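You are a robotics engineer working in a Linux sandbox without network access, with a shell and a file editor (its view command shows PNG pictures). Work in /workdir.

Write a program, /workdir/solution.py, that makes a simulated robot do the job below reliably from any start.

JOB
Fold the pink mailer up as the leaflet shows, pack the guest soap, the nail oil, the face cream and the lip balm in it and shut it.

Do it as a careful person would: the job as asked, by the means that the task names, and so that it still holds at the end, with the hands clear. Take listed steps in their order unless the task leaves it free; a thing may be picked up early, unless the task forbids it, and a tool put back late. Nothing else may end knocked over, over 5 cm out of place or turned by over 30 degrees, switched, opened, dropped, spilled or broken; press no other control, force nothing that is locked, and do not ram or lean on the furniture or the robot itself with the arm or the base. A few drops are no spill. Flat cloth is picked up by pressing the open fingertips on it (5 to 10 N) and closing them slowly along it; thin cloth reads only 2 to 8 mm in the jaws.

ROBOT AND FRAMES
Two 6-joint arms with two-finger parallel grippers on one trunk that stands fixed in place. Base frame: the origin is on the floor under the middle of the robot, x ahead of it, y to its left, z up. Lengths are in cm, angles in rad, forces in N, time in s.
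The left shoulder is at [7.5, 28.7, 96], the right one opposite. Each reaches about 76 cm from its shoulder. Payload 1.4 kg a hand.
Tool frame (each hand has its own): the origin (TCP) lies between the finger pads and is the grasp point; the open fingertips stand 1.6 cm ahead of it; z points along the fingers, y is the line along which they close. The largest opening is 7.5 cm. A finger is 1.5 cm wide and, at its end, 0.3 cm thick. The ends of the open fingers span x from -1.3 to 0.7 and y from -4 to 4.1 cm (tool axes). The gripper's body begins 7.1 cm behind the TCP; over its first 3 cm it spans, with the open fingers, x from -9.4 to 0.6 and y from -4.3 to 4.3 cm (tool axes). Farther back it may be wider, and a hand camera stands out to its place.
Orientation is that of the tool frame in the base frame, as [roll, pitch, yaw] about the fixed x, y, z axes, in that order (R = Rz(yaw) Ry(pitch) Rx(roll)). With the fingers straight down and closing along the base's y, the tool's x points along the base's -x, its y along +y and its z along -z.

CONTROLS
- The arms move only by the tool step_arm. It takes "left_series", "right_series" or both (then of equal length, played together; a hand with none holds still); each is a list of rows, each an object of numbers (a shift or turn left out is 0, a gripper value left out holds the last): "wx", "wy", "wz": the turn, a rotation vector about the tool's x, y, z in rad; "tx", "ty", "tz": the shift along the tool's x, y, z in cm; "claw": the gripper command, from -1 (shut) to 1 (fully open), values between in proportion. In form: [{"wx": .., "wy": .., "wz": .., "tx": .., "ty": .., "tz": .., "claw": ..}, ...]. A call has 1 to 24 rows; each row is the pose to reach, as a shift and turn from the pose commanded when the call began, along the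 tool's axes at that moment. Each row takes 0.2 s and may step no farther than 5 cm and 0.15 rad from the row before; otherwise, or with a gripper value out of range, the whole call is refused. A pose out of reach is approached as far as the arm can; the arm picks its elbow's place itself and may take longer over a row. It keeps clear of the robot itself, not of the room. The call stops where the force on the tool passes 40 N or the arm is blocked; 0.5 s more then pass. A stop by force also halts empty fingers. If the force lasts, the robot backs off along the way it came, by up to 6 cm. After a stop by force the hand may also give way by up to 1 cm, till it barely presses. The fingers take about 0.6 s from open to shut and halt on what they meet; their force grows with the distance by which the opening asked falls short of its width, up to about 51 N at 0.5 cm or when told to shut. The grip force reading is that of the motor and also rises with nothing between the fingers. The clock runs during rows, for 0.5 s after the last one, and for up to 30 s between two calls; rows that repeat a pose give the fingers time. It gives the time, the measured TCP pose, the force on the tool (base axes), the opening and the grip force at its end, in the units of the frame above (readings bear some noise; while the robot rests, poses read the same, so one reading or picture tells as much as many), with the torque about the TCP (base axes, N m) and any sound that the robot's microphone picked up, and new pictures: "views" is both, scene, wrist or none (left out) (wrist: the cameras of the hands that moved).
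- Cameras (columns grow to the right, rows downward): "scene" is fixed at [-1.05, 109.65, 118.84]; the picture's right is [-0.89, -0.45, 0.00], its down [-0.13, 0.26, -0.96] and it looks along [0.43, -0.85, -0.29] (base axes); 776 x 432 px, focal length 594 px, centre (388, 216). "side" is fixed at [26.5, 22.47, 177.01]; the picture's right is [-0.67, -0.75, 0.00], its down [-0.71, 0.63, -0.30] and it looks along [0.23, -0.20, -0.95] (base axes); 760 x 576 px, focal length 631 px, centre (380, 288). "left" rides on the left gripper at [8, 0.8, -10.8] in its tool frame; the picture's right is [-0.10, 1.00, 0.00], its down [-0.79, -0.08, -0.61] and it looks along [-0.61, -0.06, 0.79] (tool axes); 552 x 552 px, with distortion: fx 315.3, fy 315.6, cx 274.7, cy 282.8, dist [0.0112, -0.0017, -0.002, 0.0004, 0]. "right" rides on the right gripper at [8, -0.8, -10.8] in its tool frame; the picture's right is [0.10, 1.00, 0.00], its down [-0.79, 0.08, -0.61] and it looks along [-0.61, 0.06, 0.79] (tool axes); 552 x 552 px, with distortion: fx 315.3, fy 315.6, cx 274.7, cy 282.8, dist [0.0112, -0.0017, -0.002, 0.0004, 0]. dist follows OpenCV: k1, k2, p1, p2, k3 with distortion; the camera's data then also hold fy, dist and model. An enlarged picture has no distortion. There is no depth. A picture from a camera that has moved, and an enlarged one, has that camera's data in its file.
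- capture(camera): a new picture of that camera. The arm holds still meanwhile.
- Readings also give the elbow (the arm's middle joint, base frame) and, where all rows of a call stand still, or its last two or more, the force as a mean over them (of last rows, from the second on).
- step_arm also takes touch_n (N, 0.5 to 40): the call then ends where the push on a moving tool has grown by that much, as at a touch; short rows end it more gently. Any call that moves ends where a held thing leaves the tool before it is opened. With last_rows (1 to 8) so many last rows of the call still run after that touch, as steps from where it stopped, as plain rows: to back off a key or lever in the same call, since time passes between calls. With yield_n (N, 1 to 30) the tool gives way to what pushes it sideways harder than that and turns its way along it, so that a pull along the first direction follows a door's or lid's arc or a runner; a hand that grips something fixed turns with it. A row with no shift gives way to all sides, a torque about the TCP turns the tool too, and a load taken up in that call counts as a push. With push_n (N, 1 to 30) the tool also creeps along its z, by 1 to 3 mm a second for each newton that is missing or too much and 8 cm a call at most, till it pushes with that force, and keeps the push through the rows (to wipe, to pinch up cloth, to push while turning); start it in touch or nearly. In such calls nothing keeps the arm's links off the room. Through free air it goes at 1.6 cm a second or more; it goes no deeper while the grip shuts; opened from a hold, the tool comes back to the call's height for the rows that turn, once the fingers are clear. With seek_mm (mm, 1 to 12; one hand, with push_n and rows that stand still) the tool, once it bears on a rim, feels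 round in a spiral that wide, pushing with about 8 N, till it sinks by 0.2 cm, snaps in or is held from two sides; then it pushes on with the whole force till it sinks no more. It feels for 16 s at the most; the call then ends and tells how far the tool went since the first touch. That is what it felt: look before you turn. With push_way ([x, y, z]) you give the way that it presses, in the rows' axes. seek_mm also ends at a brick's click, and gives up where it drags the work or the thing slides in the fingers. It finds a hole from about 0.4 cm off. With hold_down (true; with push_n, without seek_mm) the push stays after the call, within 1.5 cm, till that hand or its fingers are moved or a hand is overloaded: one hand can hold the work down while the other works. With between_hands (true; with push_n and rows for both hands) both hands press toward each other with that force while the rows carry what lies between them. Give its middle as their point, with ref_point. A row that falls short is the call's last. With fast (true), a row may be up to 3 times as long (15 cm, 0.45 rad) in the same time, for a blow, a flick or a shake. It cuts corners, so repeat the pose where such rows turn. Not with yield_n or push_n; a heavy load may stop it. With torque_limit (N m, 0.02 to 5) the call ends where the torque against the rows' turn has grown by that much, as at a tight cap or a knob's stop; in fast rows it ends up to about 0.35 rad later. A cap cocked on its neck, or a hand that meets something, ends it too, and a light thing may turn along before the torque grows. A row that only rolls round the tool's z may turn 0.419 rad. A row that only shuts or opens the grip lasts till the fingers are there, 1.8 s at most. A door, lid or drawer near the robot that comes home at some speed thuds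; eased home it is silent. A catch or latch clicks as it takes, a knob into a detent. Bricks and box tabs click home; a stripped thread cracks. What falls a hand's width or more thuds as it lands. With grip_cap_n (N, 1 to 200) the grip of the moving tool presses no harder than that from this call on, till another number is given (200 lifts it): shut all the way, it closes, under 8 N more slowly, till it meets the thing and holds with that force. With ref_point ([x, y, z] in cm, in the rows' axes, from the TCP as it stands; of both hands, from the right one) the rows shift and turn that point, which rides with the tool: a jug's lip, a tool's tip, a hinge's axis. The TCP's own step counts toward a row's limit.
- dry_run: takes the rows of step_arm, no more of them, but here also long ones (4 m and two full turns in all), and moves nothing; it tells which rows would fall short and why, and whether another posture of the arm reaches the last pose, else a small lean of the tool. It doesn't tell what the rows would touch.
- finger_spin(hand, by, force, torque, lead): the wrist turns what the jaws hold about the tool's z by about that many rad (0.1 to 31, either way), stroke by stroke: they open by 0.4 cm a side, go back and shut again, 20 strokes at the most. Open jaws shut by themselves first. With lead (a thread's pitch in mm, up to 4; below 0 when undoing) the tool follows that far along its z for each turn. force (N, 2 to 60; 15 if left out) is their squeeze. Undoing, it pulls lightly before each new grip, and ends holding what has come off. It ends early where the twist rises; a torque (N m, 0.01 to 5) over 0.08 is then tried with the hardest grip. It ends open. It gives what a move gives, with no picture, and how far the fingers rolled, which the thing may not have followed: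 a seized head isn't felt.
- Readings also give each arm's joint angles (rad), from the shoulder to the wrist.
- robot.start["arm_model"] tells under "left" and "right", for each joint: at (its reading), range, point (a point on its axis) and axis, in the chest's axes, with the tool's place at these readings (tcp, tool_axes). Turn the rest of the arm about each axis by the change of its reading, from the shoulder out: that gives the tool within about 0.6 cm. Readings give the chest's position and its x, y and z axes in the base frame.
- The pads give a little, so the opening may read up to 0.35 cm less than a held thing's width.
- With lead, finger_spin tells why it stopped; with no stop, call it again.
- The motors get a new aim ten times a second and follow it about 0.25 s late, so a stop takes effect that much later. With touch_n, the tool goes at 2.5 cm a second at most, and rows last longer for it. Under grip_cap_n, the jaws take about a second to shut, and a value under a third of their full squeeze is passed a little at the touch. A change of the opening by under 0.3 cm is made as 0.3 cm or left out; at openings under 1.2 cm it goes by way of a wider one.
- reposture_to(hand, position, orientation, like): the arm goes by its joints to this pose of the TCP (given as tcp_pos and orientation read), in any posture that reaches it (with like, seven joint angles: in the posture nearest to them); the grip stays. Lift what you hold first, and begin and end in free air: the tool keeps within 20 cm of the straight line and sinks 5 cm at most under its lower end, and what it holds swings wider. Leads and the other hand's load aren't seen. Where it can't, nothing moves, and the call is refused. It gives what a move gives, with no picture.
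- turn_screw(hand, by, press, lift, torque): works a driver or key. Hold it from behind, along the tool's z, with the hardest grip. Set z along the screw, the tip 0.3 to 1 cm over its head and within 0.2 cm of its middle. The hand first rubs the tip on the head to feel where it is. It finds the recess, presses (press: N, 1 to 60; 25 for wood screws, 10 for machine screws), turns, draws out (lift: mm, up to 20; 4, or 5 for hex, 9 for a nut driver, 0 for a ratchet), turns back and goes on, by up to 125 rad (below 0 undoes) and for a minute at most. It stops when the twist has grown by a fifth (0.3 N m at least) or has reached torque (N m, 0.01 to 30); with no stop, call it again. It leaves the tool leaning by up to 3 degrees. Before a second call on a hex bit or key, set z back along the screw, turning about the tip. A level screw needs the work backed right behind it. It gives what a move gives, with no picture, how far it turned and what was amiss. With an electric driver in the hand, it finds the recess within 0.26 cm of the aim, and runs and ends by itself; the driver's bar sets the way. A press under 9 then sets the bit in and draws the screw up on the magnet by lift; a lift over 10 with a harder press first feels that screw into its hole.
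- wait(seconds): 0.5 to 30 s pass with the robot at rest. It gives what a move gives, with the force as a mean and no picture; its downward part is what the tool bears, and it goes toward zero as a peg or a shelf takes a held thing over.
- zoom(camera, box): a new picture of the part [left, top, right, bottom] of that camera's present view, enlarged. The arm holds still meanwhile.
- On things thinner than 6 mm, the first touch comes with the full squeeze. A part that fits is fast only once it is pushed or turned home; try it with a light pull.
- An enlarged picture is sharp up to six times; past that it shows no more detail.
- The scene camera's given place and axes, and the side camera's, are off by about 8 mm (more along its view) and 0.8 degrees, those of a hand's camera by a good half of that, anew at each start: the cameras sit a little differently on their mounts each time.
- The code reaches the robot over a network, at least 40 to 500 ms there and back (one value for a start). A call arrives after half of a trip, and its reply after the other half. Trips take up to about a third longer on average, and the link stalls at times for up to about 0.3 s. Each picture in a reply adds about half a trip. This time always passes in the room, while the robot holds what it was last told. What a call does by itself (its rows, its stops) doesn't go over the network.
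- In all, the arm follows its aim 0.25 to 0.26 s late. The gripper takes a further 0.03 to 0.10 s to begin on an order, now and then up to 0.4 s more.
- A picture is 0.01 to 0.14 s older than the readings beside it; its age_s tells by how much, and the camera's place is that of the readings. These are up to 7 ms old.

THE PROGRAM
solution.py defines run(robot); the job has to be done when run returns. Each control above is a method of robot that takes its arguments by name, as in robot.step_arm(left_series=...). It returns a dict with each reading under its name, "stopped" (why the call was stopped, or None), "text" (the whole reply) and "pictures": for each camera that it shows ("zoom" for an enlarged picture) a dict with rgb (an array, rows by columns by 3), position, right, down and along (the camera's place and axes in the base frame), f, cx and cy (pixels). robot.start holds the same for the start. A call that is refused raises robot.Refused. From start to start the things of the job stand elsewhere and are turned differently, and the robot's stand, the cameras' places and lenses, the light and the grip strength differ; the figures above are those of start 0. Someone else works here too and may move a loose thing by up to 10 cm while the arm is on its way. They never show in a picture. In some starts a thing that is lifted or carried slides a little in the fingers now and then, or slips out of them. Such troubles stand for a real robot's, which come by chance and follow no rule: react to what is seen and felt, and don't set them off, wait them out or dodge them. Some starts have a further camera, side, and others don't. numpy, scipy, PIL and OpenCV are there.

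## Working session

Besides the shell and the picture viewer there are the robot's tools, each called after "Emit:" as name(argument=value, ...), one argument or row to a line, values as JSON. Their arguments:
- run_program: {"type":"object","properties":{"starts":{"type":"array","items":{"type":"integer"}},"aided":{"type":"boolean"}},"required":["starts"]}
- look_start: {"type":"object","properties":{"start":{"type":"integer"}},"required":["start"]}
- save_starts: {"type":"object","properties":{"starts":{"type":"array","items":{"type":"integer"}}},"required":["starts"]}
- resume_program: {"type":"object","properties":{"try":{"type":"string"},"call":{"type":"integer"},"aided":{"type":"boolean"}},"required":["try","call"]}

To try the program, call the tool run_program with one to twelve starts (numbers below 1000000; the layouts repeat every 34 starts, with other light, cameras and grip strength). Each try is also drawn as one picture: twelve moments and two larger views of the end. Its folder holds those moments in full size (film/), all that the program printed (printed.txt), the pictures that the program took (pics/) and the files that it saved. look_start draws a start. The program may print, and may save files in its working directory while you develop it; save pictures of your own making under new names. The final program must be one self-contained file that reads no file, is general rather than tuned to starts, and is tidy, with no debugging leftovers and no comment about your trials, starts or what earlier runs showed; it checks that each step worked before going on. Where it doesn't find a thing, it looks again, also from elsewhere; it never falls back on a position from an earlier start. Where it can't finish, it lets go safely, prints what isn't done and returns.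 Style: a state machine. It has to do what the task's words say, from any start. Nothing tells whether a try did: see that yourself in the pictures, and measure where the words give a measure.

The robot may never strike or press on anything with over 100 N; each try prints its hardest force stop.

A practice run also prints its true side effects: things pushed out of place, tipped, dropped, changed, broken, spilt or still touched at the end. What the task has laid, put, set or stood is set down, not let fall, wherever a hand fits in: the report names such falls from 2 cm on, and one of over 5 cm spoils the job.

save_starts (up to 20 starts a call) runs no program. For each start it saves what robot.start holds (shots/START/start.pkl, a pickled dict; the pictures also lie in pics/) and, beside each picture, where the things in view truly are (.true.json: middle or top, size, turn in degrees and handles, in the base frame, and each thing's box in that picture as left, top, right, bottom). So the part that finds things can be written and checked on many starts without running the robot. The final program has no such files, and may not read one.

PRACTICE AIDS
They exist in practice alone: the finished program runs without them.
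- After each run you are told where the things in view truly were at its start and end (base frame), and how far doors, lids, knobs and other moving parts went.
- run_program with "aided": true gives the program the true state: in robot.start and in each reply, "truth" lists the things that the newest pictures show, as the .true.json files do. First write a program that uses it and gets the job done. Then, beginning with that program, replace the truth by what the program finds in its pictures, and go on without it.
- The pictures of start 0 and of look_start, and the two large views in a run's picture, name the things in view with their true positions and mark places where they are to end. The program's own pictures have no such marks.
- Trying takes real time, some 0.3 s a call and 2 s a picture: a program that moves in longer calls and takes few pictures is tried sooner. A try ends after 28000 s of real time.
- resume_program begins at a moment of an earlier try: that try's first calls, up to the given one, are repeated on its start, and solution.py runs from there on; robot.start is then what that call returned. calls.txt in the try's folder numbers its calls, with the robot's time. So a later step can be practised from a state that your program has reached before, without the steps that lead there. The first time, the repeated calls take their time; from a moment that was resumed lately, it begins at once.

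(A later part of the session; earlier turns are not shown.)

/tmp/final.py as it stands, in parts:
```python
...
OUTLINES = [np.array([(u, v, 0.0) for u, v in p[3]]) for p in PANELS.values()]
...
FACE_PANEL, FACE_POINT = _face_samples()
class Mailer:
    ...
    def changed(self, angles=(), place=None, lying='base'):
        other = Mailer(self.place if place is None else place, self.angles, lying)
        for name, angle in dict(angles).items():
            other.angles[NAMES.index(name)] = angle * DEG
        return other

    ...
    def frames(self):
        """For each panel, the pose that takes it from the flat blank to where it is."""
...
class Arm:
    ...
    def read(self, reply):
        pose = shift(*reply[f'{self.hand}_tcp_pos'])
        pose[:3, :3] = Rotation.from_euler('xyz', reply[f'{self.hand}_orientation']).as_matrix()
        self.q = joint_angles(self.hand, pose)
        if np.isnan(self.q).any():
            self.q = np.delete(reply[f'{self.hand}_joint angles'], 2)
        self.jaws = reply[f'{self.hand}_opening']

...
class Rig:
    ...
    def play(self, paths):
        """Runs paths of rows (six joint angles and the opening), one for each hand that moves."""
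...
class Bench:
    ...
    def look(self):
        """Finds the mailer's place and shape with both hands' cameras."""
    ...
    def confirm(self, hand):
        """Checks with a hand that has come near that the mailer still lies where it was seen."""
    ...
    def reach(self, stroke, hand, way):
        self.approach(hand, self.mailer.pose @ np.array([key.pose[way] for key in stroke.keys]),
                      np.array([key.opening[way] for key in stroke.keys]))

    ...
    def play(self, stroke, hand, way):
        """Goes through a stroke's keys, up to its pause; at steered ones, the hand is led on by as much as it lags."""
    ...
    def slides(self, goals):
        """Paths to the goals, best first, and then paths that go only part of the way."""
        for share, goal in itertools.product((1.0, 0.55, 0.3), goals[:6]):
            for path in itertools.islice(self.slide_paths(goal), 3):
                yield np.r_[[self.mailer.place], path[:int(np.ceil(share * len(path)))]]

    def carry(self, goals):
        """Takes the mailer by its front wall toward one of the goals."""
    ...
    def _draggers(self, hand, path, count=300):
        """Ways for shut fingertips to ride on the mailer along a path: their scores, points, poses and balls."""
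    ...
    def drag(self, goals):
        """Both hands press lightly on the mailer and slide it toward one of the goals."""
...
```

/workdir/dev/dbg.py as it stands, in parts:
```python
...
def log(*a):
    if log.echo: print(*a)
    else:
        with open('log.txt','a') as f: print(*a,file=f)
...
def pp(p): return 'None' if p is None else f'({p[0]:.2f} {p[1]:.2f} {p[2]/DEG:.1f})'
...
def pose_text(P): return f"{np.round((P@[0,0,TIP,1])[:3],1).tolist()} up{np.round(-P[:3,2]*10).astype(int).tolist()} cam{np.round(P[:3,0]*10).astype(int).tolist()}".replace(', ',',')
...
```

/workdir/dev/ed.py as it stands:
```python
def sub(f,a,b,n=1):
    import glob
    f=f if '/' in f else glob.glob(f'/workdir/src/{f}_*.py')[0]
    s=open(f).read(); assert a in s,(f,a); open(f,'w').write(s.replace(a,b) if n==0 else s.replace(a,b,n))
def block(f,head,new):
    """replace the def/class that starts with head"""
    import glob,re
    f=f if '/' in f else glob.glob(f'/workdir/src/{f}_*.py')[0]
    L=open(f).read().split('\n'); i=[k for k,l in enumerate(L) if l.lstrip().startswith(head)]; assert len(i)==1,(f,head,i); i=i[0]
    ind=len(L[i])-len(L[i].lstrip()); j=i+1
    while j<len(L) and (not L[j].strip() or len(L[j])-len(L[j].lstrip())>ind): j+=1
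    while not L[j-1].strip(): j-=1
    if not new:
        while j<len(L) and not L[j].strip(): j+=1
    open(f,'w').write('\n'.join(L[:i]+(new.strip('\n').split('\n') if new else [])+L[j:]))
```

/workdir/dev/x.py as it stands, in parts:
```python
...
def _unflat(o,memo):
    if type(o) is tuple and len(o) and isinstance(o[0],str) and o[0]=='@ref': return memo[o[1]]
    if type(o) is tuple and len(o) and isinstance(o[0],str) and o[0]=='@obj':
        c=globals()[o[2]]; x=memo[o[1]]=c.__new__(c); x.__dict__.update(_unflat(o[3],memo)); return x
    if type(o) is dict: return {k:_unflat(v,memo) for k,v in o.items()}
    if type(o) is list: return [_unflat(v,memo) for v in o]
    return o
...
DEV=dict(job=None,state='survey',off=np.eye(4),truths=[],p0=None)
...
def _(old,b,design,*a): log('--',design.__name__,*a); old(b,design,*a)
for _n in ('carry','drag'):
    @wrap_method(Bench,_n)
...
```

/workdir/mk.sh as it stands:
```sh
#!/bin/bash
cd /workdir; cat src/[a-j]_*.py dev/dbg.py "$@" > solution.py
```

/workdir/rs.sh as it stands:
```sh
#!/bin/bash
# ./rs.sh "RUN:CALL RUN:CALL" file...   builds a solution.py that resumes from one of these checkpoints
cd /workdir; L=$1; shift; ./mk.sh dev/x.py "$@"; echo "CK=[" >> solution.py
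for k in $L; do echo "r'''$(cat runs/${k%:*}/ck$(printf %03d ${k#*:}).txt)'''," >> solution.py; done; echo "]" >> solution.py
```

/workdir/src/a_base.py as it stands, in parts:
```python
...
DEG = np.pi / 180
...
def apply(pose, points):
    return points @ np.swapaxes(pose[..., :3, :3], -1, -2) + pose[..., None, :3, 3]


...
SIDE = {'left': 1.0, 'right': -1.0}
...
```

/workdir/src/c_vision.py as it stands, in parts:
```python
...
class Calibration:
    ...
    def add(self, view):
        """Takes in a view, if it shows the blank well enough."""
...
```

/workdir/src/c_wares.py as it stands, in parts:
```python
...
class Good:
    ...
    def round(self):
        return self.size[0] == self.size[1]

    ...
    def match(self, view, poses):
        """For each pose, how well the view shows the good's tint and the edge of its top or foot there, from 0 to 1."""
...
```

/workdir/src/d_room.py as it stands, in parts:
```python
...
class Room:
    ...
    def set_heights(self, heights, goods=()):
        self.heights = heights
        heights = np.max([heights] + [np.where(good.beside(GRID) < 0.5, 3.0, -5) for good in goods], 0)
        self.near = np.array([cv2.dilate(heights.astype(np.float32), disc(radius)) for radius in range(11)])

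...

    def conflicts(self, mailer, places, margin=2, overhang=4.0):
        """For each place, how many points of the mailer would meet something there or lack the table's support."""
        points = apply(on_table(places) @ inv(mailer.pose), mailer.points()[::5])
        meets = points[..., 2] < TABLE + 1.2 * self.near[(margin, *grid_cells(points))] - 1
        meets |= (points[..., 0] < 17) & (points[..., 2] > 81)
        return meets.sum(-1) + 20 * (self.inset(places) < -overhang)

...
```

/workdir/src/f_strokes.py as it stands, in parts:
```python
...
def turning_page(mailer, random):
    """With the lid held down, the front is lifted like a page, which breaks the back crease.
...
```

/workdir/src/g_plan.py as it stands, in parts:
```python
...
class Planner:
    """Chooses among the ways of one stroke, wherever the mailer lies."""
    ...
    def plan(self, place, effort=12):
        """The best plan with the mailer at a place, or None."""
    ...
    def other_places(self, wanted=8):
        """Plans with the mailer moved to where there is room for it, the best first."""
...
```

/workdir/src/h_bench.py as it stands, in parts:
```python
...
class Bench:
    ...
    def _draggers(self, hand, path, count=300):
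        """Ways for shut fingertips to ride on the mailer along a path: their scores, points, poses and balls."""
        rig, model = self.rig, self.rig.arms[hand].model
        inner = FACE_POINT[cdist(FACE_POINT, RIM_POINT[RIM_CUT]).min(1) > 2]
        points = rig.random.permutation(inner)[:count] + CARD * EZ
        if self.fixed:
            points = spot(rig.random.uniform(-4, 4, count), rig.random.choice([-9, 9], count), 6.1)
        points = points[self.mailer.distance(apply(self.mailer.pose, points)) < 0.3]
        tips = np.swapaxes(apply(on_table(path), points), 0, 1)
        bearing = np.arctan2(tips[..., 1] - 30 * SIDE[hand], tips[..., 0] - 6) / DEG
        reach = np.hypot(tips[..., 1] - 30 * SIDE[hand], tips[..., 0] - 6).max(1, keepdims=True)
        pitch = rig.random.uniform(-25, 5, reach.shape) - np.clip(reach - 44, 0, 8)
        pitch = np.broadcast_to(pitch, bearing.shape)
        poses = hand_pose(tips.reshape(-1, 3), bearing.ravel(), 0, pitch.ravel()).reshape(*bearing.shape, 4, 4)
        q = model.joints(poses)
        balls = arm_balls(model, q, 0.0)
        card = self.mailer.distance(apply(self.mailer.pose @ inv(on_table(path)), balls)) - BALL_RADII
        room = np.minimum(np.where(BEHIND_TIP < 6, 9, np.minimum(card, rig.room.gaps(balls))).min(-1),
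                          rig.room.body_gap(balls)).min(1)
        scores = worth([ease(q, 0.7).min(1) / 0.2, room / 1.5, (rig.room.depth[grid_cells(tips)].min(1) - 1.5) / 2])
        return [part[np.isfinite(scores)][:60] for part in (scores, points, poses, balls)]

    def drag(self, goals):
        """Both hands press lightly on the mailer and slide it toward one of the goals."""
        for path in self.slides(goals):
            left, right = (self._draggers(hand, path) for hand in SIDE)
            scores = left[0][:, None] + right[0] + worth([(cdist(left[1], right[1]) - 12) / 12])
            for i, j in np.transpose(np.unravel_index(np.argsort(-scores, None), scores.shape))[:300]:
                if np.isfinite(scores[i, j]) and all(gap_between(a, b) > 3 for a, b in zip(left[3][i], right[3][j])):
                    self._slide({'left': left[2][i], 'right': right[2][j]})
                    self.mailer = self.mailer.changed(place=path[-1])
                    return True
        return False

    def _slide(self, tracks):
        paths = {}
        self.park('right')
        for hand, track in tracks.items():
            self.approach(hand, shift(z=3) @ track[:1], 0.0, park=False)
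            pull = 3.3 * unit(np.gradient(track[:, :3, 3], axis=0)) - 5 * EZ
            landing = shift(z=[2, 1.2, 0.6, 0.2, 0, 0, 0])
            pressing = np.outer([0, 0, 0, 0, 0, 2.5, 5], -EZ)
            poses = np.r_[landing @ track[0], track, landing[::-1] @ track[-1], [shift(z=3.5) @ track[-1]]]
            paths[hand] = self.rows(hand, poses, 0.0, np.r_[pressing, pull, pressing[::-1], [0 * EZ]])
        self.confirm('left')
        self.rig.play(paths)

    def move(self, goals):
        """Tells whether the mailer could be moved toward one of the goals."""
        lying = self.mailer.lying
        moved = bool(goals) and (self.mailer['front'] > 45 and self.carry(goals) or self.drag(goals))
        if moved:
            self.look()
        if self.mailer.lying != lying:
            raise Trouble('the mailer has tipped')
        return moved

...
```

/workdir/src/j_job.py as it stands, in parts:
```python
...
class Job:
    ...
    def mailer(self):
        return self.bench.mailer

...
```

```bash
cd /workdir && cat runs/077_start28/log.txt | cut -c1-250; cat > dev/ld.py <<'EOF'
# exec this: load(run_start, n) gives a job without a robot (offline planning)
import glob,sys,os
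exec(compile(''.join(open(f).read() for f in sorted(glob.glob('/workdir/src/[a-j]_*.py'))+['/workdir/dev/dbg.py','/workdir/dev/x.py']),'sol','exec')); log.echo=True
def load(run,n=None):
    f=sorted(glob.glob(f'/workdir/runs/{run}/ck*.txt'))[0] if n is None else f'/workdir/runs/{run}/ck{n:03d}.txt'
    d=pickle.loads(zlib.decompress(base64.b85decode(open(f).read()))); job=_unflat(d['job'],{}); rig=job.rig
    rig.random=np.random.default_rng(1); rig.room.depth=rig.room.depth.astype(float); rig.room.set_heights(rig.room.heights.astype(float)); rig.room.__dict__.setdefault('body_front',16.6)
    job.bench.attempts=collections.defaultdict(list); rig.robot=type('R',(),dict(n=0,t=0,twin=1))(); DEV['job']=job; return job
def room_pic(job,extra=()):
    r=job.rig.room; im=cv2.applyColorMap(np.clip((r.heights+5)*7,0,255).astype(np.uint8),cv2.COLORMAP_JET); im=cv2.resize(im,None,fx=4,fy=4,interpolation=cv2.INTER_NEAREST)
    for m,c in [(job.bench.mailer,(255,0,255))]+[(m,(255,255,255)) for m in extra]:
        for F,o in zip(m.frames(),OUTLINES): cv2.polylines(im,[np.round((apply(F,o)[:,1::-1]+[70.5,.5])*4).astype(np.int32)],True,c)
    return np.ascontiguousarray(im[::-1,::-1])
EOF
cat > /tmp/a.py <<'EOF'
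exec(open('/workdir/dev/ld.py').read())
job=load('077_start28'); b=job.bench; r=b.rig.room
st=turning_page(b.mailer,b.rig.random); P=Planner(b.rig,st); print('here',P.plan(b.mailer.place))
pl=P.other_places(); print([(pp(p.place),p.hand,round(p.score,2)) for p in pl])
print('conflicts',r.conflicts(b.mailer,b.mailer.place))
n=0
for path in b.slides([p.place for p in pl]):
    L,R=(b._draggers(h,path) for h in SIDE); n+=1
    if n%3==1: print(pp(path[-1]),len(L[0]),len(R[0]))
print([len(b._draggers(h,np.array([b.mailer.place]*2))[0]) for h in SIDE])
cv2.imwrite('/workdir/pics/room.png',room_pic(job,[b.mailer.changed(place=p.place) for p in pl[:2]]))
EOF
timeout 300 python /tmp/a.py; grep -n "def ease" -A8 src/a_base.py; grep -n "JOINT_LOW =" -B3 -A6 src/a_base.py; grep -n "def hand_pose" -A12 src/f_strokes.py;  grep -n "def yielding" -A16 src/a_base.py
```

```text
SURVEY 52 true (49.36 33.62 13.1) (49.35 33.63 13.1) est (49.18 33.68 13.2) views 20 / 23 spots 0 edge 39.2 board [ 63. -10.  74.]
END 52 110.0 clicks 0 cpu 7 {'left': array([0.17, 0.74, 0.45, 0.55, 0.64, 0.44]), 'right': array([0.25, 0.98, 0.38, 0.53, 0.53, 0.43])}
here None
[('(47.83 32.40 -77.8)', 'left', np.float64(-0.2)), ('(47.39 33.57 -77.2)', 'left', np.float64(-0.26)), ('(47.77 31.40 -65.1)', 'left', np.float64(-0.43)), ('(50.73 33.43 -75.7)', 'left', np.float64(-0.38)), ('(46.79 27.65 -33.9)', 'left', np.float64(-0.75)), ('(48.79 30.74 -56.6)', 'left', np.float64(-0.62)), ('(47.54 33.10 -61.6)', 'left', np.float64(-0.64)), ('(45.58 21.93 -23.1)', 'left', np.float64(-0.92)), ('(45.85 22.69 -21.1)', 'left', np.float64(-0.97)), ('(48.25 23.92 -29.2)', 'left', np.float64(-0.92)), ('(52.78 32.36 -60.4)', 'left', np.float64(-0.73)), ('(46.54 35.48 -77.5)', 'left', np.float64(-0.75)), ('(47.56 26.10 -29.2)',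 'left', np.float64(-1.12)), ('(44.40 22.66 -13.3)', 'left', np.float64(-1.32)), ('(51.92 23.97 -36.1)', 'left', np.float64(-1.2)), ('(51.37 24.96 -38.2)', 'left', np.float64(-1.21)), ('(48.29 16.43 123.2)', 'right', np.float64(-0.98)), ('(47.01 27.25 -24.2)', 'left', np.float64(-1.45)), ('(50.26 33.65 -51.6)', 'left', np.float64(-1.31)), ('(47.36 29.56 -29.3)', 'left', np.float64(-1.67)), ('(45.29 26.83 -17.1)', 'left', np.float64(-1.82))]
conflicts 0
(47.83 32.40 -77.8) 60 0
(47.39 33.57 -77.2) 60 0
(47.77 31.40 -65.1) 60 0
(50.73 33.43 -75.7) 60 0
(46.79 27.65 -33.9) 60 0
(48.79 30.74 -56.6) 60 0
(48.38 32.93 -40.4) 60 0
(48.17 33.62 -37.6) 60 0
(48.42 32.46 -28.9) 60 0
(50.10 33.53 -39.7) 60 0
(47.77 30.12 -14.6) 60 0
(48.96 32.03 -26.0) 60 0
(48.73 33.26 -16.8) 60 0
(48.61 33.65 -15.7) 60 0
(48.75 32.99 -10.8) 60 0
(49.70 33.60 -16.7) 60 0
(48.21 31.23 -6.0) 60 0
(49.07 32.83 -7.1) 60 0
[60, 0]
151:def ease(q, elbow=0.85):
152-    """Like joint_room, but a stretched arm, which is less exact, counts as a limit too."""
153-    return np.fmin(joint_room(q), q[..., 2] - elbow)
154-
155-
156-def gravity_torques(hand, q):
157-    """The torques (N m) that the arm's weight puts on its joints."""
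158-    links = link_poses(hand, q)
159-    at = [link[..., :3, 3] for link in links]
92-
93-SIDE = {'left': 1.0, 'right': -1.0}
94-OTHER = {'left': 'right', 'right': 'left'}
95:JOINT_LOW = np.array([-2.583, -1.536, 0.42, -1.536, 0.2, -2.059])
96-JOINT_HIGH = np.array([3.019, 2.059, 2.75, 1.536, 2.94, 2.059])
97-JOINT_STIFFNESS = np.array([6600, 6600, 7050, 1030, 1030, 850])  # N cm for each rad
98-UNREAD_GIVE = 0.06  # the share of a joint's give that its motor does not see
99-UPPER_ARM, FOREARM, FOREARM_RISE, WRIST_LINK = 26.4, 24.5, 6.0, 7.4
100-WRIST_TO_TCP = np.array([4.4, 0.0, 16.63])
101-TIP = 1.6
5:def hand_pose(at, heading=0, lean=0, pitch=0, twist=0, outer=0):
6-    """The tool poses that put the fingertips at a point; angles are in degrees.
7-
8-    The heading (from v) tells which way is outward. The hand leans that way, pitches in the plane of its
9-    fingers and twists about its own axis. The point lies `outer` cm outward of the middle between the tips.
10-    """
11-    corner = 0.6 * np.abs(np.sin(pitch * DEG))
12-    return (shift(*np.transpose(at)) @ turn(EZ, heading * DEG) @ turn(EX, -lean * DEG) @ shift(0, -outer, corner)
13-            @ turn(EY, pitch * DEG) @ shift(z=TIP) @ turn(EZ, twist * DEG) @ DOWN)
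14-
15-
16-def spot(u, v, z):
17-    return np.column_stack(np.broadcast_arrays(u, v, z))
170:def yielding(hand, q, force):
171-    """How far the soft joints give when the fingertips push with a force (N)."""
172-    links, s = link_poses(hand, q), SIDE[hand]
173-    axes = np.stack([link[..., :3, :3] @ axis for link, axis in zip(links, (-s * EZ, EY, EY, EY, s * EX, -s * EZ))], -2)
174-    pivots = np.stack([link[..., :3, 3] for link in links[:5] + links[4:5]], -2)
175-    moves = np.cross(axes, apply(links[5], TIP * EZ[None]) - pivots)
176-    return (moves * np.asarray(force)[..., None, :]).sum(-1) / JOINT_STIFFNESS
177-
178-
179-class ArmModel:
180-    """Where a tool and its camera truly are, given the motors' angles."""
181-
182-    OFFSET, SAG, PLAY, BACKLASH, FOOT, MOUNT = (slice(k, k + 6) for k in range(0, 36, 6))
183-    USUAL = np.r_[np.zeros(6), np.array([0, .05, .05, .35, .35, 0, 0, .05, 0, .1, .22, 0,
184-                                         -.17, -.04, 0, -.04, -.07, -.03]) * DEG, 0, 0, 0, 0, -DEG, 0, np.zeros(6)]
185-    SPREAD = np.r_[np.array([.4, .7, .7, 2.5, 2, 2, .001, .04, .05, .15, .15, .001, .001, .05, .03, .1, .1, .001,
186-                             .08, .04, .03, .05, .06, .06]) * DEG,
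```

View /workdir/pics/room.png

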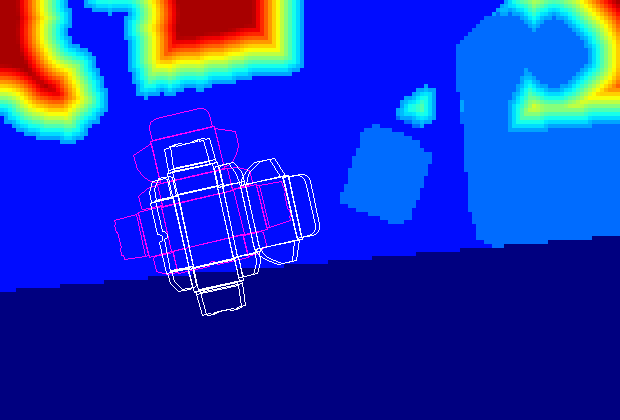

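```bash
cd /workdir && grep -H "^SURVEY" runs/0[5-7]*/log.txt | sed 's/runs.//; s/.log.txt:SURVEY//' | awk '{print $1, $4,$5,$6, $(NF-6),$(NF-5),$(NF-4),$(NF-3),$(NF-2),$(NF-1)}' | sed 's/_start/ /' | awk '{k=$2%34; if(!(k in s)){s[k]=1; print k,$0}}' | sort -n
```

```text
0 054 0 (38.82 15.24 1.3) edge 26.2 board [50.41 79.94 74.
1 054 1 (41.18 19.00 0.7) edge 25.2 board [53.9 78.18 74.
2 054 2 (42.34 26.30 -5.9) 30.5 board [ 47.15 -16. 74.
3 054 3 (46.18 23.16 7.7) edge 30.2 board [60.36 49.27 74.
4 054 4 (42.24 14.58 -4.6) edge 27.0 board [58.1 77.22 74.
5 055 5 (48.53 15.59 -52.5) edge 27.2 board [ 47. -26.
6 055 6 (39.20 12.28 35.4) edge 23.2 board [ 49. -30.
7 057 7 (45.32 10.18 41.5) edge 27.0 board [ 50. -25.
8 055 8 (48.72 15.20 73.7) edge 27.8 board [ 54. -21.
9 057 9 (41.14 20.46 -0.8) edge 24.8 board [ 54. -19.
10 055 10 (44.16 32.14 23.7) edge 29.8 board [ 52. -17.
11 055 11 (49.30 16.48 8.0) edge 32.5 board [ 48. -26.
12 055 12 (42.66 6.50 -17.3) edge 27.5 board [ 43. -33.
13 055 13 (51.97 31.39 115.9) edge 28.5 board [ 48. -16.
14 055 14 (45.20 18.60 44.0) edge 23.0 board [ 43. -19.
15 054 15 (35.44 8.72 1.5) edge 21.5 board [42.55 67.8 74.
16 057 16 (38.49 13.59 -13.4) edge 20.5 board [ 36. -30.
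17 055 17 (36.22 28.84 30.1) edge 24.5 board [ 48. -14.
19 062 19 (38.10 25.26 -11.0) edge 24.2 board [ 48. -16.
20 062 20 (43.16 31.14 -2.2) 0 edge 28.0 board [51. -4.
21 062 21 (43.76 25.72 4.6) edge 29.5 board [ 53. -15.
22 055 22 (47.21 32.87 -90.1) edge 25.5 board [ 47. -10.
28 077 28 (49.36 33.62 13.1) edge 39.2 board [ 63. -10.
```

Emit:
save_starts(
  starts=[28],
)

```text
shots/28: start.pkl, pics/000_scene.true.json, pics/000_right.true.json, pics/000_left.true.json, pics/000_side.true.json
```

```bash
cd /workdir && python dev/sum.py 075 45 | cut -c1-150 | head -40; cat > /tmp/a.py <<'EOF'
exec(open('/workdir/dev/ld.py').read())
job=load('077_start28'); b=job.bench; r=b.rig.room
L=open('/workdir/runs/075_start45/log.txt').read().split('\n'); n=None; done=set()
for l in L:
    if l.startswith('SURVEY') or l.startswith('  LOOK'): n=int(l.split()[1])
    if l.startswith('-- ') and 'pack' not in l and l not in done:
        done.add(l); w=l[3:].split(); name=w[0]; rest=l[4+len(name):]; mm=re.match(r'([a-z ]*?) ?((\d+ ?)*)$',rest); args=([mm[1]] if mm[1] else [])+[int(x) for x in mm[2].split()]
        m=load('075_start45',n).bench.mailer; m=m.changed(place=[45,10,.2],lying=m.lying); t=time.time()
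        st=globals()[name](m,b.rig.random,*args); P=Planner(b.rig,st); pl=P.other_places()
        print(l,len(pl),' '.join(f'{pp(p.place)}{p.hand[0]}{p.score:.2f}' for p in pl[:3]),f'{time.time()-t:.0f}s',flush=True)
EOF
timeout 570 python /tmp/a.py
```

```text
== 075_start45
SURVEY 54 true (49.30 16.48 8.0) (49.30 16.50 8.0) est (49.76 16.91 8.6) views 19 / 22 spots 0 edge 32.5 board [ 48. -27.  74.]
turning_page drag > 64  (46 12 -11) 
drag > 74  (44 8 -27) 
[l-0.19 @74] T:80 left lost card; > 85  (50 8 -32) back=15
turning_page drag > 95  (43 9 -28) 
[l-0.15 @95] > 113  back=37 front=62
front [l-0.09 @113] > 132  front=82
back [r-0.52 @132] > 150  back=79
ear l front ear [l-0.16 @150] > 165  front=77 lfe=84
ear l back ear carry > 176  (41 10 -4) 
[l-1.07 @176] > 190  back=70 lbe=83
ear r front ear [r-0.83 @190] > 203  rfe=88
ear r back ear carry > 214  (40 16 -13) 
[r-0.29 @214] > 227  rbe=85
tilting l [l-0.00 @227] > 238  lo=30
tilting r [l-0.06 @238] > 251  ro=29
rolls r carry > 262  (48 7 9) 
[r-1.57 @262] <click, click> > 306  front=81 back=88 lbe=90 lo=89 rfe=94 rbe=0 ro=52 lt=93 li=86 rt=48 ri=59 ERR lt+12 rfe+7 rbe-84 rt+11 ri-11
ridge l [l-0.08 @306] > 321  front=91 rfe=90 ro=49 rt=52 ERR lfe-5 rt+15 ri-13
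ridge r [r-0.35 @321] > 336  ro=52 rt=64 rbe=4 ERR rt+9 ri-8
roll r [r-1.10 @336] <click, click> > 355  rbe=66 ro=91 rt=93 ri=86
ridge r [r-0.06 @355] > 370  
pack guest soap locate take packed pack nail oil locate take packed pack face cream locate take packed pack lip balm locate take packed tuck carry > 4
[r-0.46 @444] > 460  tuck=58
wing l carry > 471  (41 4 -7) 
[l-0.88 @471] > 492  lw=87
wing r carry > 504  (39 -0 7) 
[r-0.74 @504] > 525  rw=91
shutting carry > 536  (46 2 60) 
[l-0.34 @536] > 553  tuck=89 lw=112 lid=88 ERR lw+23
lid [l0.00 @553] > 564  lid=82 tuck=92 rw=112 ERR lid-9 lw+23
END 566 1772.1 clicks 4 cpu 251 {'left': array([0.
-- turning_page 21 (46.86 26.75 -48.2)l-0.18 (46.19 29.78 -42.5)l-0.37 (48.00 13.17 109.9)r-0.59 25s
-- raising_front 143 20 7 (42.91 19.12 8.6)r-0.26 (42.90 19.97 4.0)r-0.27 (44.95 23.27 12.1)r-0.28 1s
-- raising_back 143 20 13 (43.73 17.22 3.9)l-0.28 (43.86 26.46 16.2)l-0.27 (43.15 25.87 7.4)l-0.29 1s
-- folding_ear left front ear 143 10 8 (45.54 14.05 -14.7)l-0.14 (44.84 16.07 -10.6)l-0.14 (49.10 16.71 -14.1)l-0.17 1s
-- folding_ear left back ear 143 10 41 (45.56 22.60 20.4)l-1.18 (43.22 24.58 12.9)l-1.18 (45.25 24.24 23.0)l-1.16 5s
-- folding_ear right front ear 143 10 7 (43.67 22.58 11.9)r-0.11 (42.50 23.56 6.2)r-0.10 (48.19 23.67 8.5)r-0.11 2s
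-- folding_ear right back ear 143 10 28 (48.60 9.29 -47.9)r-0.36 (48.89 11.65 -44.5)r-0.38 (47.75 21.40 -42.3)r-0.38 4s
-- tilting left 60 7 (43.50 14.66 -0.6)l-0.00 (45.35 11.15 -12.1)l-0.00 (44.89 14.55 -4.9)l-0.00 0s
-- tilting right 60 7 (43.98 17.63 1.5)r-0.08 (45.44 16.12 -5.3)r-0.08 (46.79 10.80 -20.5)l-0.06 0s
-- rolling_sides right 4 (46.60 15.07 -0.6)r-1.95 (47.00 11.59 -17.6)r-2.03 (46.82 8.98 -25.2)r-2.37 25s
-- pressing_ridge left 10 (45.81 13.94 18.7)l-0.22 (46.16 12.34 -13.4)l-0.15 (44.68 16.74 6.4)l-0.22 1s
-- pressing_ridge right 10 (47.55 21.60 26.4)r-0.47 (43.50 21.53 4.3)r-0.51 (44.27 24.62 20.2)r-0.50 1s
-- rolling_side right 23 (45.13 10.95 -9.1)r-1.09 (44.63 14.53 -1.0)r-1.20 (46.52 15.65 15.0)r-1.33 18s
-- folding_tuck 100 8 21 (45.23 13.68 2.9)r-0.62 (44.76 16.47 1.9)r-0.60 (44.48 16.29 0.8)r-0.60 2s
-- folding_wing left 155 8 41 (45.00 12.66 0.5)l-0.91 (45.14 12.30 8.3)l-1.13 (44.24 18.28 -2.4)l-1.00 5s
-- folding_wing right 155 8 41 (46.78 11.11 23.7)r-0.79 (46.25 13.14 19.7)r-0.94 (47.00 10.47 17.7)r-0.97 4s
-- shutting 18 (51.19 20.55 67.9)l-0.34 (53.00 15.63 60.5)l-0.42 (53.10 9.68 79.8)l-0.36 4s
-- pressing_lid 7 (45.35 11.35 17.7)l0.00 (43.64 11.84 3.5)l0.00 (46.73 13.52 10.7)l0.00 0s
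```

```bash
cd /workdir && cat > /tmp/fx.py <<'EOF'
exec(open('/workdir/dev/ed.py').read())
sub('h',"""        pitch = rig.random.uniform(-25, 5, reach.shape) - np.clip(reach - 44, 0, 8)
        pitch = np.broadcast_to(pitch, bearing.shape)
""","""        pitch = rig.random.uniform(-25, 5, reach.shape) - np.interp(reach, [44, 52, 66], [0, 8, 40])
        pitch = np.broadcast_to(np.maximum(pitch, -56), bearing.shape)
""")
EOF
python /tmp/fx.py; cat > /tmp/a.py <<'EOF'
exec(open('/workdir/dev/ld.py').read())
job=load('077_start28'); b=job.bench; r=b.rig.room; m0=b.mailer
for yaw in (13,-45,-90,60,115):
  print('yaw',yaw)
  for x in (42,46,50,54,58):
    out=[]
    for y in (24,28,32,36,40,44):
        b.mailer=m0.changed(place=[x,y,yaw*DEG]); s=b._draggers('right',np.array([b.mailer.place]*2))[0]; out.append(f'{len(s):2d}/{-s.max():.1f}' if len(s) else '   -  ')
    print(x,' '.join(out))
b.mailer=m0
st=turning_page(b.mailer,b.rig.random); P=Planner(b.rig,st)
pl=P.other_places()
b._slide=lambda tr: print({h:(pose_text(t[0]),pose_text(t[-1])) for h,t in tr.items()})
t=time.time(); print(b.drag([p.place for p in pl]),time.time()-t)
EOF
timeout 500 python /tmp/a.py
```

```text
yaw 13
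42 53/0.0 50/0.0 36/0.0 19/0.0  7/0.0  3/0.0
46 60/0.0 49/0.0 25/0.0 11/0.0  4/0.0    -  
50 44/0.0 33/0.0 13/0.0  7/0.0    -      -  
54 26/0.0  5/0.0  2/0.3  1/0.5    -      -  
58 17/0.0  3/0.9    -      -      -      -  
yaw -45
42 60/0.0 56/0.0 36/0.0 15/0.0  1/0.0  1/0.5
46 60/0.0 43/0.0 28/0.0  9/0.0  4/0.1    -  
50 57/0.0 35/0.0 21/0.0 12/0.0  4/0.0  3/0.2
54 35/0.0 33/0.0 20/0.0 16/0.0  2/0.0  1/0.0
58 30/0.0 18/0.0  5/0.0  2/0.0  1/0.0    -  
yaw -90
42 60/0.0 60/0.0 46/0.0 36/0.0 23/0.0 24/0.0
46 60/0.0 60/0.0 60/0.0 48/0.0 41/0.0 19/0.0
50 60/0.0 60/0.0 53/0.0 41/0.0 24/0.0 17/0.0
54 60/0.0 60/0.0 34/0.0 20/0.0 17/0.0  4/0.0
58 59/0.0 45/0.0 24/0.0 10/0.0  7/0.1    -  
yaw 60
42 53/0.0 31/0.0 21/0.0 10/0.0  1/0.0    -  
46 40/0.0 30/0.0 13/0.0  4/0.0    -      -  
50 36/0.0 23/0.0  6/0.0  1/1.2    -      -  
54 22/0.0  7/0.0    -      -      -      -  
58  9/0.0  1/1.9    -      -      -      -  
yaw 115
42 33/0.0 21/0.0 15/0.0  8/0.0  5/0.0    -  
46 28/0.0 31/0.0 12/0.0  7/0.0  1/0.0    -  
50 32/0.0 29/0.0  9/0.0  4/0.0    -      -  
54 24/0.0 20/0.0 13/0.0  3/0.0  2/0.3    -  
58 24/0.0 17/0.0 10/0.0  4/0.0    -      -  
    drag to (47.27 25.70 -46.0) call 0
{'left': ('[61.9,43.9,74.7] up[-6,-2,8] cam[-8,-2,-6]', '[64.8,21.5,74.7] up[-6,1,8] cam[-8,1,-6]'), 'right': ('[41.8,28.9,74.8] up[-4,-7,6] cam[-3,-5,-8]', '[39.8,23.1,74.8] up[-4,-7,6] cam[-3,-5,-8]')}
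       -> (48.55 21.96 -27.1)
True 3.05045485496521
```

```bash
cd /workdir && cat > /tmp/fx.py <<'EOF'
exec(open('/workdir/dev/ed.py').read())
sub('h',"""                    self._slide({'left': left[2][i], 'right': right[2][j]})
                    self.mailer = self.mailer.changed(place=path[-1])
                    return True
        return False

    def _slide(self, tracks):
""",'''                    self._slide({'left': left[2][i], 'right': right[2][j]}, path[-1])
                    return True
        return False

    def pull(self):
        """The left hand alone slides the mailer by its middle, if it lies too far out for the right one."""
        place = self.mailer.place
        for path in self.slides([place + [x, -9, 0] for x in (-4, 0, 3) if place[1] > 24]):
            scores, points, poses, _ = self._draggers('left', path)
            if len(scores):
                off_middle = np.linalg.norm(points - FACE_POINT.mean(0), axis=1)
                self._slide({'left': poses[np.argmax(scores - off_middle / 10)]}, path[-1])
                return True
        return False

    def _slide(self, tracks, goal):
''')
sub('h',"""        self.confirm('left')
        self.rig.play(paths)
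""","""        self.confirm('left')
        self.rig.play(paths)
        self.mailer = self.mailer.changed(place=goal)
""")
sub('h',"self.carry(goals) or self.drag(goals))","self.carry(goals) or self.drag(goals) or self.pull())")
EOF
python /tmp/fx.py; python dev/lint.py; sed -i "s/^for _n in ('carry','drag'):/@wrap_method(Bench,'pull')\ndef _(old,b): log('    pull call',b.rig.robot.n); r=old(b); log('       ->',r and pp(b.mailer.place)); return r\nfor _n in ('carry','drag'):/" dev/x.py
cat > /tmp/e.py <<'EOF'
def before(job):
    job.bench.pull(); job.bench.look()
STOP='break_creases'
EOF
./rs.sh 077_start28:52 /tmp/e.py
```

```text
used once: ['__getitem__', '__name__']
long []
```

Emit:
resume_program(
  try="077_start28",
  call=52,
  aided=true,
)

```text
start 28: the program ran to its end; ended at 132 s after 8 calls; force stops 0; side effects: none; picture: runs/079_start28/film.png
truly, at the start (base frame, cm): pink mailer middle [49.4, 33.6, 74.1], turned -77.0 degrees; guest soap middle [67.1, -10.3, 75.6], turned -109.0 degrees; pink mailer inside top [49.7, 33.7, 74.3], turned -77.0 degrees; nail oil middle [54.9, -15.0, 75.8], turned -109.0 degrees; face cream middle [64.3, -18.5, 75.9], turned -109.0 degrees; lip balm middle [57.7, -6.8, 75.4], turned -109.0 degrees; pink mailer right front ear middle [43.8, 20.5, 74.1], turned to -0.0 degrees (shut 90.0, open 0.0); pink mailer front wall middle [41.0, 31.7, 74.1], turned to 0.0 degrees (shut 90.0, open 0.0); pink mailer right outer wall middle [52.1, 21.7, 74.1], turned to -0.0 degrees (shut 90.0, open 0.0); pink mailer right wall top middle [52.9, 18.5, 74.1], turned to 0.0 degrees (shut 90.0, open 0.0); pink mailer right inner wall middle [53.6, 15.5, 74.1], turned to 0.0 degrees (shut 90.0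, open 0.0); pink mailer left front ear middle [38.6, 42.9, 74.1], turned to -0.0 degrees (shut 90.0, open 0.0); pink mailer right back ear middle [60.2, 24.4, 74.1], turned to 0.0 degrees (shut 90.0, open 0.0); pink mailer back wall middle [57.7, 35.6, 74.1], turned to -0.0 degrees (shut 90.0, open 0.0); pink mailer left outer wall middle [46.6, 45.6, 74.1], turned to -0.0 degrees (shut 90.0, open 0.0); pink mailer left wall top middle [45.8, 48.7, 74.1], turned to 0.0 degrees (shut 90.0, open 0.0)
truly, at the end (base frame, cm): pink mailer middle [47.1, 28.0, 74.1], turned -76.0 degrees; guest soap middle [67.1, -10.3, 75.6], turned -109.0 degrees; pink mailer inside top [47.5, 28.1, 74.3], turned -76.0 degrees; nail oil middle [54.9, -15.0, 75.8], turned -109.0 degrees; face cream middle [64.3, -18.5, 75.9], turned -109.0 degrees; lip balm middle [57.7, -6.8, 75.4], turned -109.0 degrees; pink mailer right front ear middle [41.7, 14.9, 74.2], turned to 0.0 degrees (shut 90.0, open 0.0); pink mailer right outer wall middle [50.0, 16.1, 74.2], turned to 0.0 degrees (shut 90.0, open 0.0); pink mailer right wall top middle [50.8, 13.0, 74.2], turned to 0.0 degrees (shut 90.0, open 0.0); pink mailer front wall middle [38.8, 26.0, 74.2], turned to 0.0 degrees (shut 90.0, open 0.0); pink mailer right inner wall middle [51.5, 9.9, 74.2], turned to 0.0 degrees (shut 90.0, open 0.0); pink mailer left front ear middle [36.2, 37.2, 74.2], turned to 0.0 degrees (shut 90.0, open 0.0); pink mailer left outer wall middle [44.2, 39.9, 74.2], turned to 0.0 degrees (shut 90.0, open 0.0); pink mailer right back ear middle [58.0, 18.9, 74.2], turned to 0.0 degrees (shut 90.0, open 0.0); pink mailer left wall top middle [43.5, 43.1, 74.2], turned to -0.0 degrees (shut 90.0, open 0.0);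 pink mailer back wall middle [55.5, 30.1, 74.2], turned to 0.0 degrees (shut 90.0, open 0.0)
truly, parts that move: pink mailer right front ear turns from 90 (shut) to 0 (open) degrees: -0 at the start, -0 to -0 on the way, 0 at the end; pink mailer front wall turns from 90 (shut) to 0 (open) degrees: 0 at the start, 0 to 0 on the way, 0 at the end; pink mailer right outer wall turns from 90 (shut) to 0 (open) degrees: -0 at the start, -0 to -0 on the way, 0 at the end; pink mailer right wall top turns from 90 (shut) to 0 (open) degrees: 0 at the start, 0 to 0 on the way, 0 at the end; pink mailer right inner wall turns from 90 (shut) to 0 (open) degrees: 0 at the start, 0 to 0 on the way, 0 at the end; pink mailer left front ear turns from 90 (shut) to 0 (open) degrees: -0 at the start, -0 to -0 on the way, 0 at the end; pink mailer right back ear turns from 90 (shut) to 0 (open) degrees: 0 at the start, 0 to 0 on the way, 0 at the end; pink mailer back wall turns from 90 (shut) to 0 (open) degrees: -0 at the start, -0 to -0 on the way, 0 at the end
stopped at break_creases
```

```bash
cd /workdir && cat runs/078*/log.txt | cut -c1-200; ./rs.sh 077_start28:52
```

```text
cat: 'runs/078*/log.txt': No such file or directory
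```

Emit:
resume_program(
  try="077_start28",
  call=52,
  aided=true,
)

```text
start 28: the program ran to its end; ended at 1970 s after 633 calls; force stops 0; side effects: none; picture: runs/080_start28/film.png
truly, at the start (base frame, cm): pink mailer middle [49.4, 33.6, 74.1], turned -77.0 degrees; guest soap middle [67.1, -10.3, 75.6], turned -109.0 degrees; pink mailer inside top [49.7, 33.7, 74.3], turned -77.0 degrees; nail oil middle [54.9, -15.0, 75.8], turned -109.0 degrees; face cream middle [64.3, -18.5, 75.9], turned -109.0 degrees; lip balm middle [57.7, -6.8, 75.4], turned -109.0 degrees; pink mailer right front ear middle [43.8, 20.5, 74.1], turned to -0.0 degrees (shut 90.0, open 0.0); pink mailer front wall middle [41.0, 31.7, 74.1], turned to 0.0 degrees (shut 90.0, open 0.0); pink mailer right outer wall middle [52.1, 21.7, 74.1], turned to -0.0 degrees (shut 90.0, open 0.0); pink mailer right wall top middle [52.9, 18.5, 74.1], turned to 0.0 degrees (shut 90.0, open 0.0); pink mailer right inner wall middle [53.6, 15.5, 74.1], turned to 0.0 degrees (shut 90.0, open 0.0); pink mailer left front ear middle [38.6, 42.9, 74.1], turned to -0.0 degrees (shut 90.0, open 0.0); pink mailer right back ear middle [60.2, 24.4, 74.1], turned to 0.0 degrees (shut 90.0, open 0.0); pink mailer back wall middle [57.7, 35.6, 74.1], turned to -0.0 degrees (shut 90.0, open 0.0); pink mailer left outer wall middle [46.6, 45.6, 74.1], turned to -0.0 degrees (shut 90.0, open 0.0); pink mailer left wall top middle [45.8, 48.7, 74.1], turned to 0.0 degrees (shut 90.0, open 0.0)
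truly, at the end (base frame, cm): pink mailer middle [45.6, 12.9, 74.2], turned -85.0 degrees; guest soap middle [67.1, -10.3, 75.6], turned -109.0 degrees; pink mailer inside top [46.0, 13.0, 74.3], turned -85.0 degrees; nail oil middle [54.9, -15.0, 75.8], turned -109.0 degrees; face cream middle [64.3, -18.5, 75.9], turned -109.0 degrees; lip balm middle [57.7, -6.8, 75.4], turned -109.0 degrees; pink mailer left lid wing middle [50.5, 23.7, 85.5], turned to 1.3 degrees (shut 90.0, open 0.0); pink mailer left wall top middle [44.9, 21.9, 79.9], turned to 94.9 degrees (shut 90.0, open 0.0); pink mailer left front ear middle [41.8, 21.7, 76.9], turned to 89.5 degrees (shut 90.0, open 0.0); pink mailer left outer wall middle [44.9, 22.2, 77.1], turned to 89.5 degrees (shut 90.0, open 0.0); pink mailer left inner wall middle [44.9, 21.5, 77.0], turned to 84.4 degrees (shut 90.0, open 0.0); pink mailer tuck flap middle [51.5, 13.4, 93.5], turned to 0.0 degrees (shut 90.0, open 0.0); pink mailer left back ear middle [48.1, 22.2, 76.9], turned to 89.5 degrees (shut 90.0, open 0.0)
truly, parts that move: pink mailer right front ear turns from 90 (shut) to 0 (open) degrees: -0 at the start, -1.3 to 147.4 on the way, 89.5 at the end; pink mailer front wall turns from 90 (shut) to 0 (open) degrees: 0 at the start, -0.6 to 135.3 on the way, 91.3 at the end; pink mailer right outer wall turns from 90 (shut) to 0 (open) degrees: -0 at the start, -0 to 90.4 on the way, 89.5 at the end; pink mailer right wall top turns from 90 (shut) to 0 (open) degrees: 0 at the start, -0.1 to 99.3 on the way, 93.8 at the end; pink mailer right inner wall turns from 90 (shut) to 0 (open) degrees: 0 at the start, 0 to 111.2 on the way, 85.5 at the end; pink mailer left front ear turns from 90 (shut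) to 0 (open) degrees: -0 at the start, -1.2 to 146.4 on the way, 89.5 at the end; pink mailer right back ear turns from 90 (shut) to 0 (open) degrees: 0 at the start, -2.2 to 142.5 on the way, 89.5 at the end; pink mailer back wall turns from 90 (shut) to 0 (open) degrees: -0 at the start, -0 to 89.4 on the way, 89.4 at the end
Stopped at pack_goods (the guest soap is out of reach): the guest soap is not packed; the nail oil is not packed; the face cream is not packed; the lip balm is not packed; the mailer is not shut.
```

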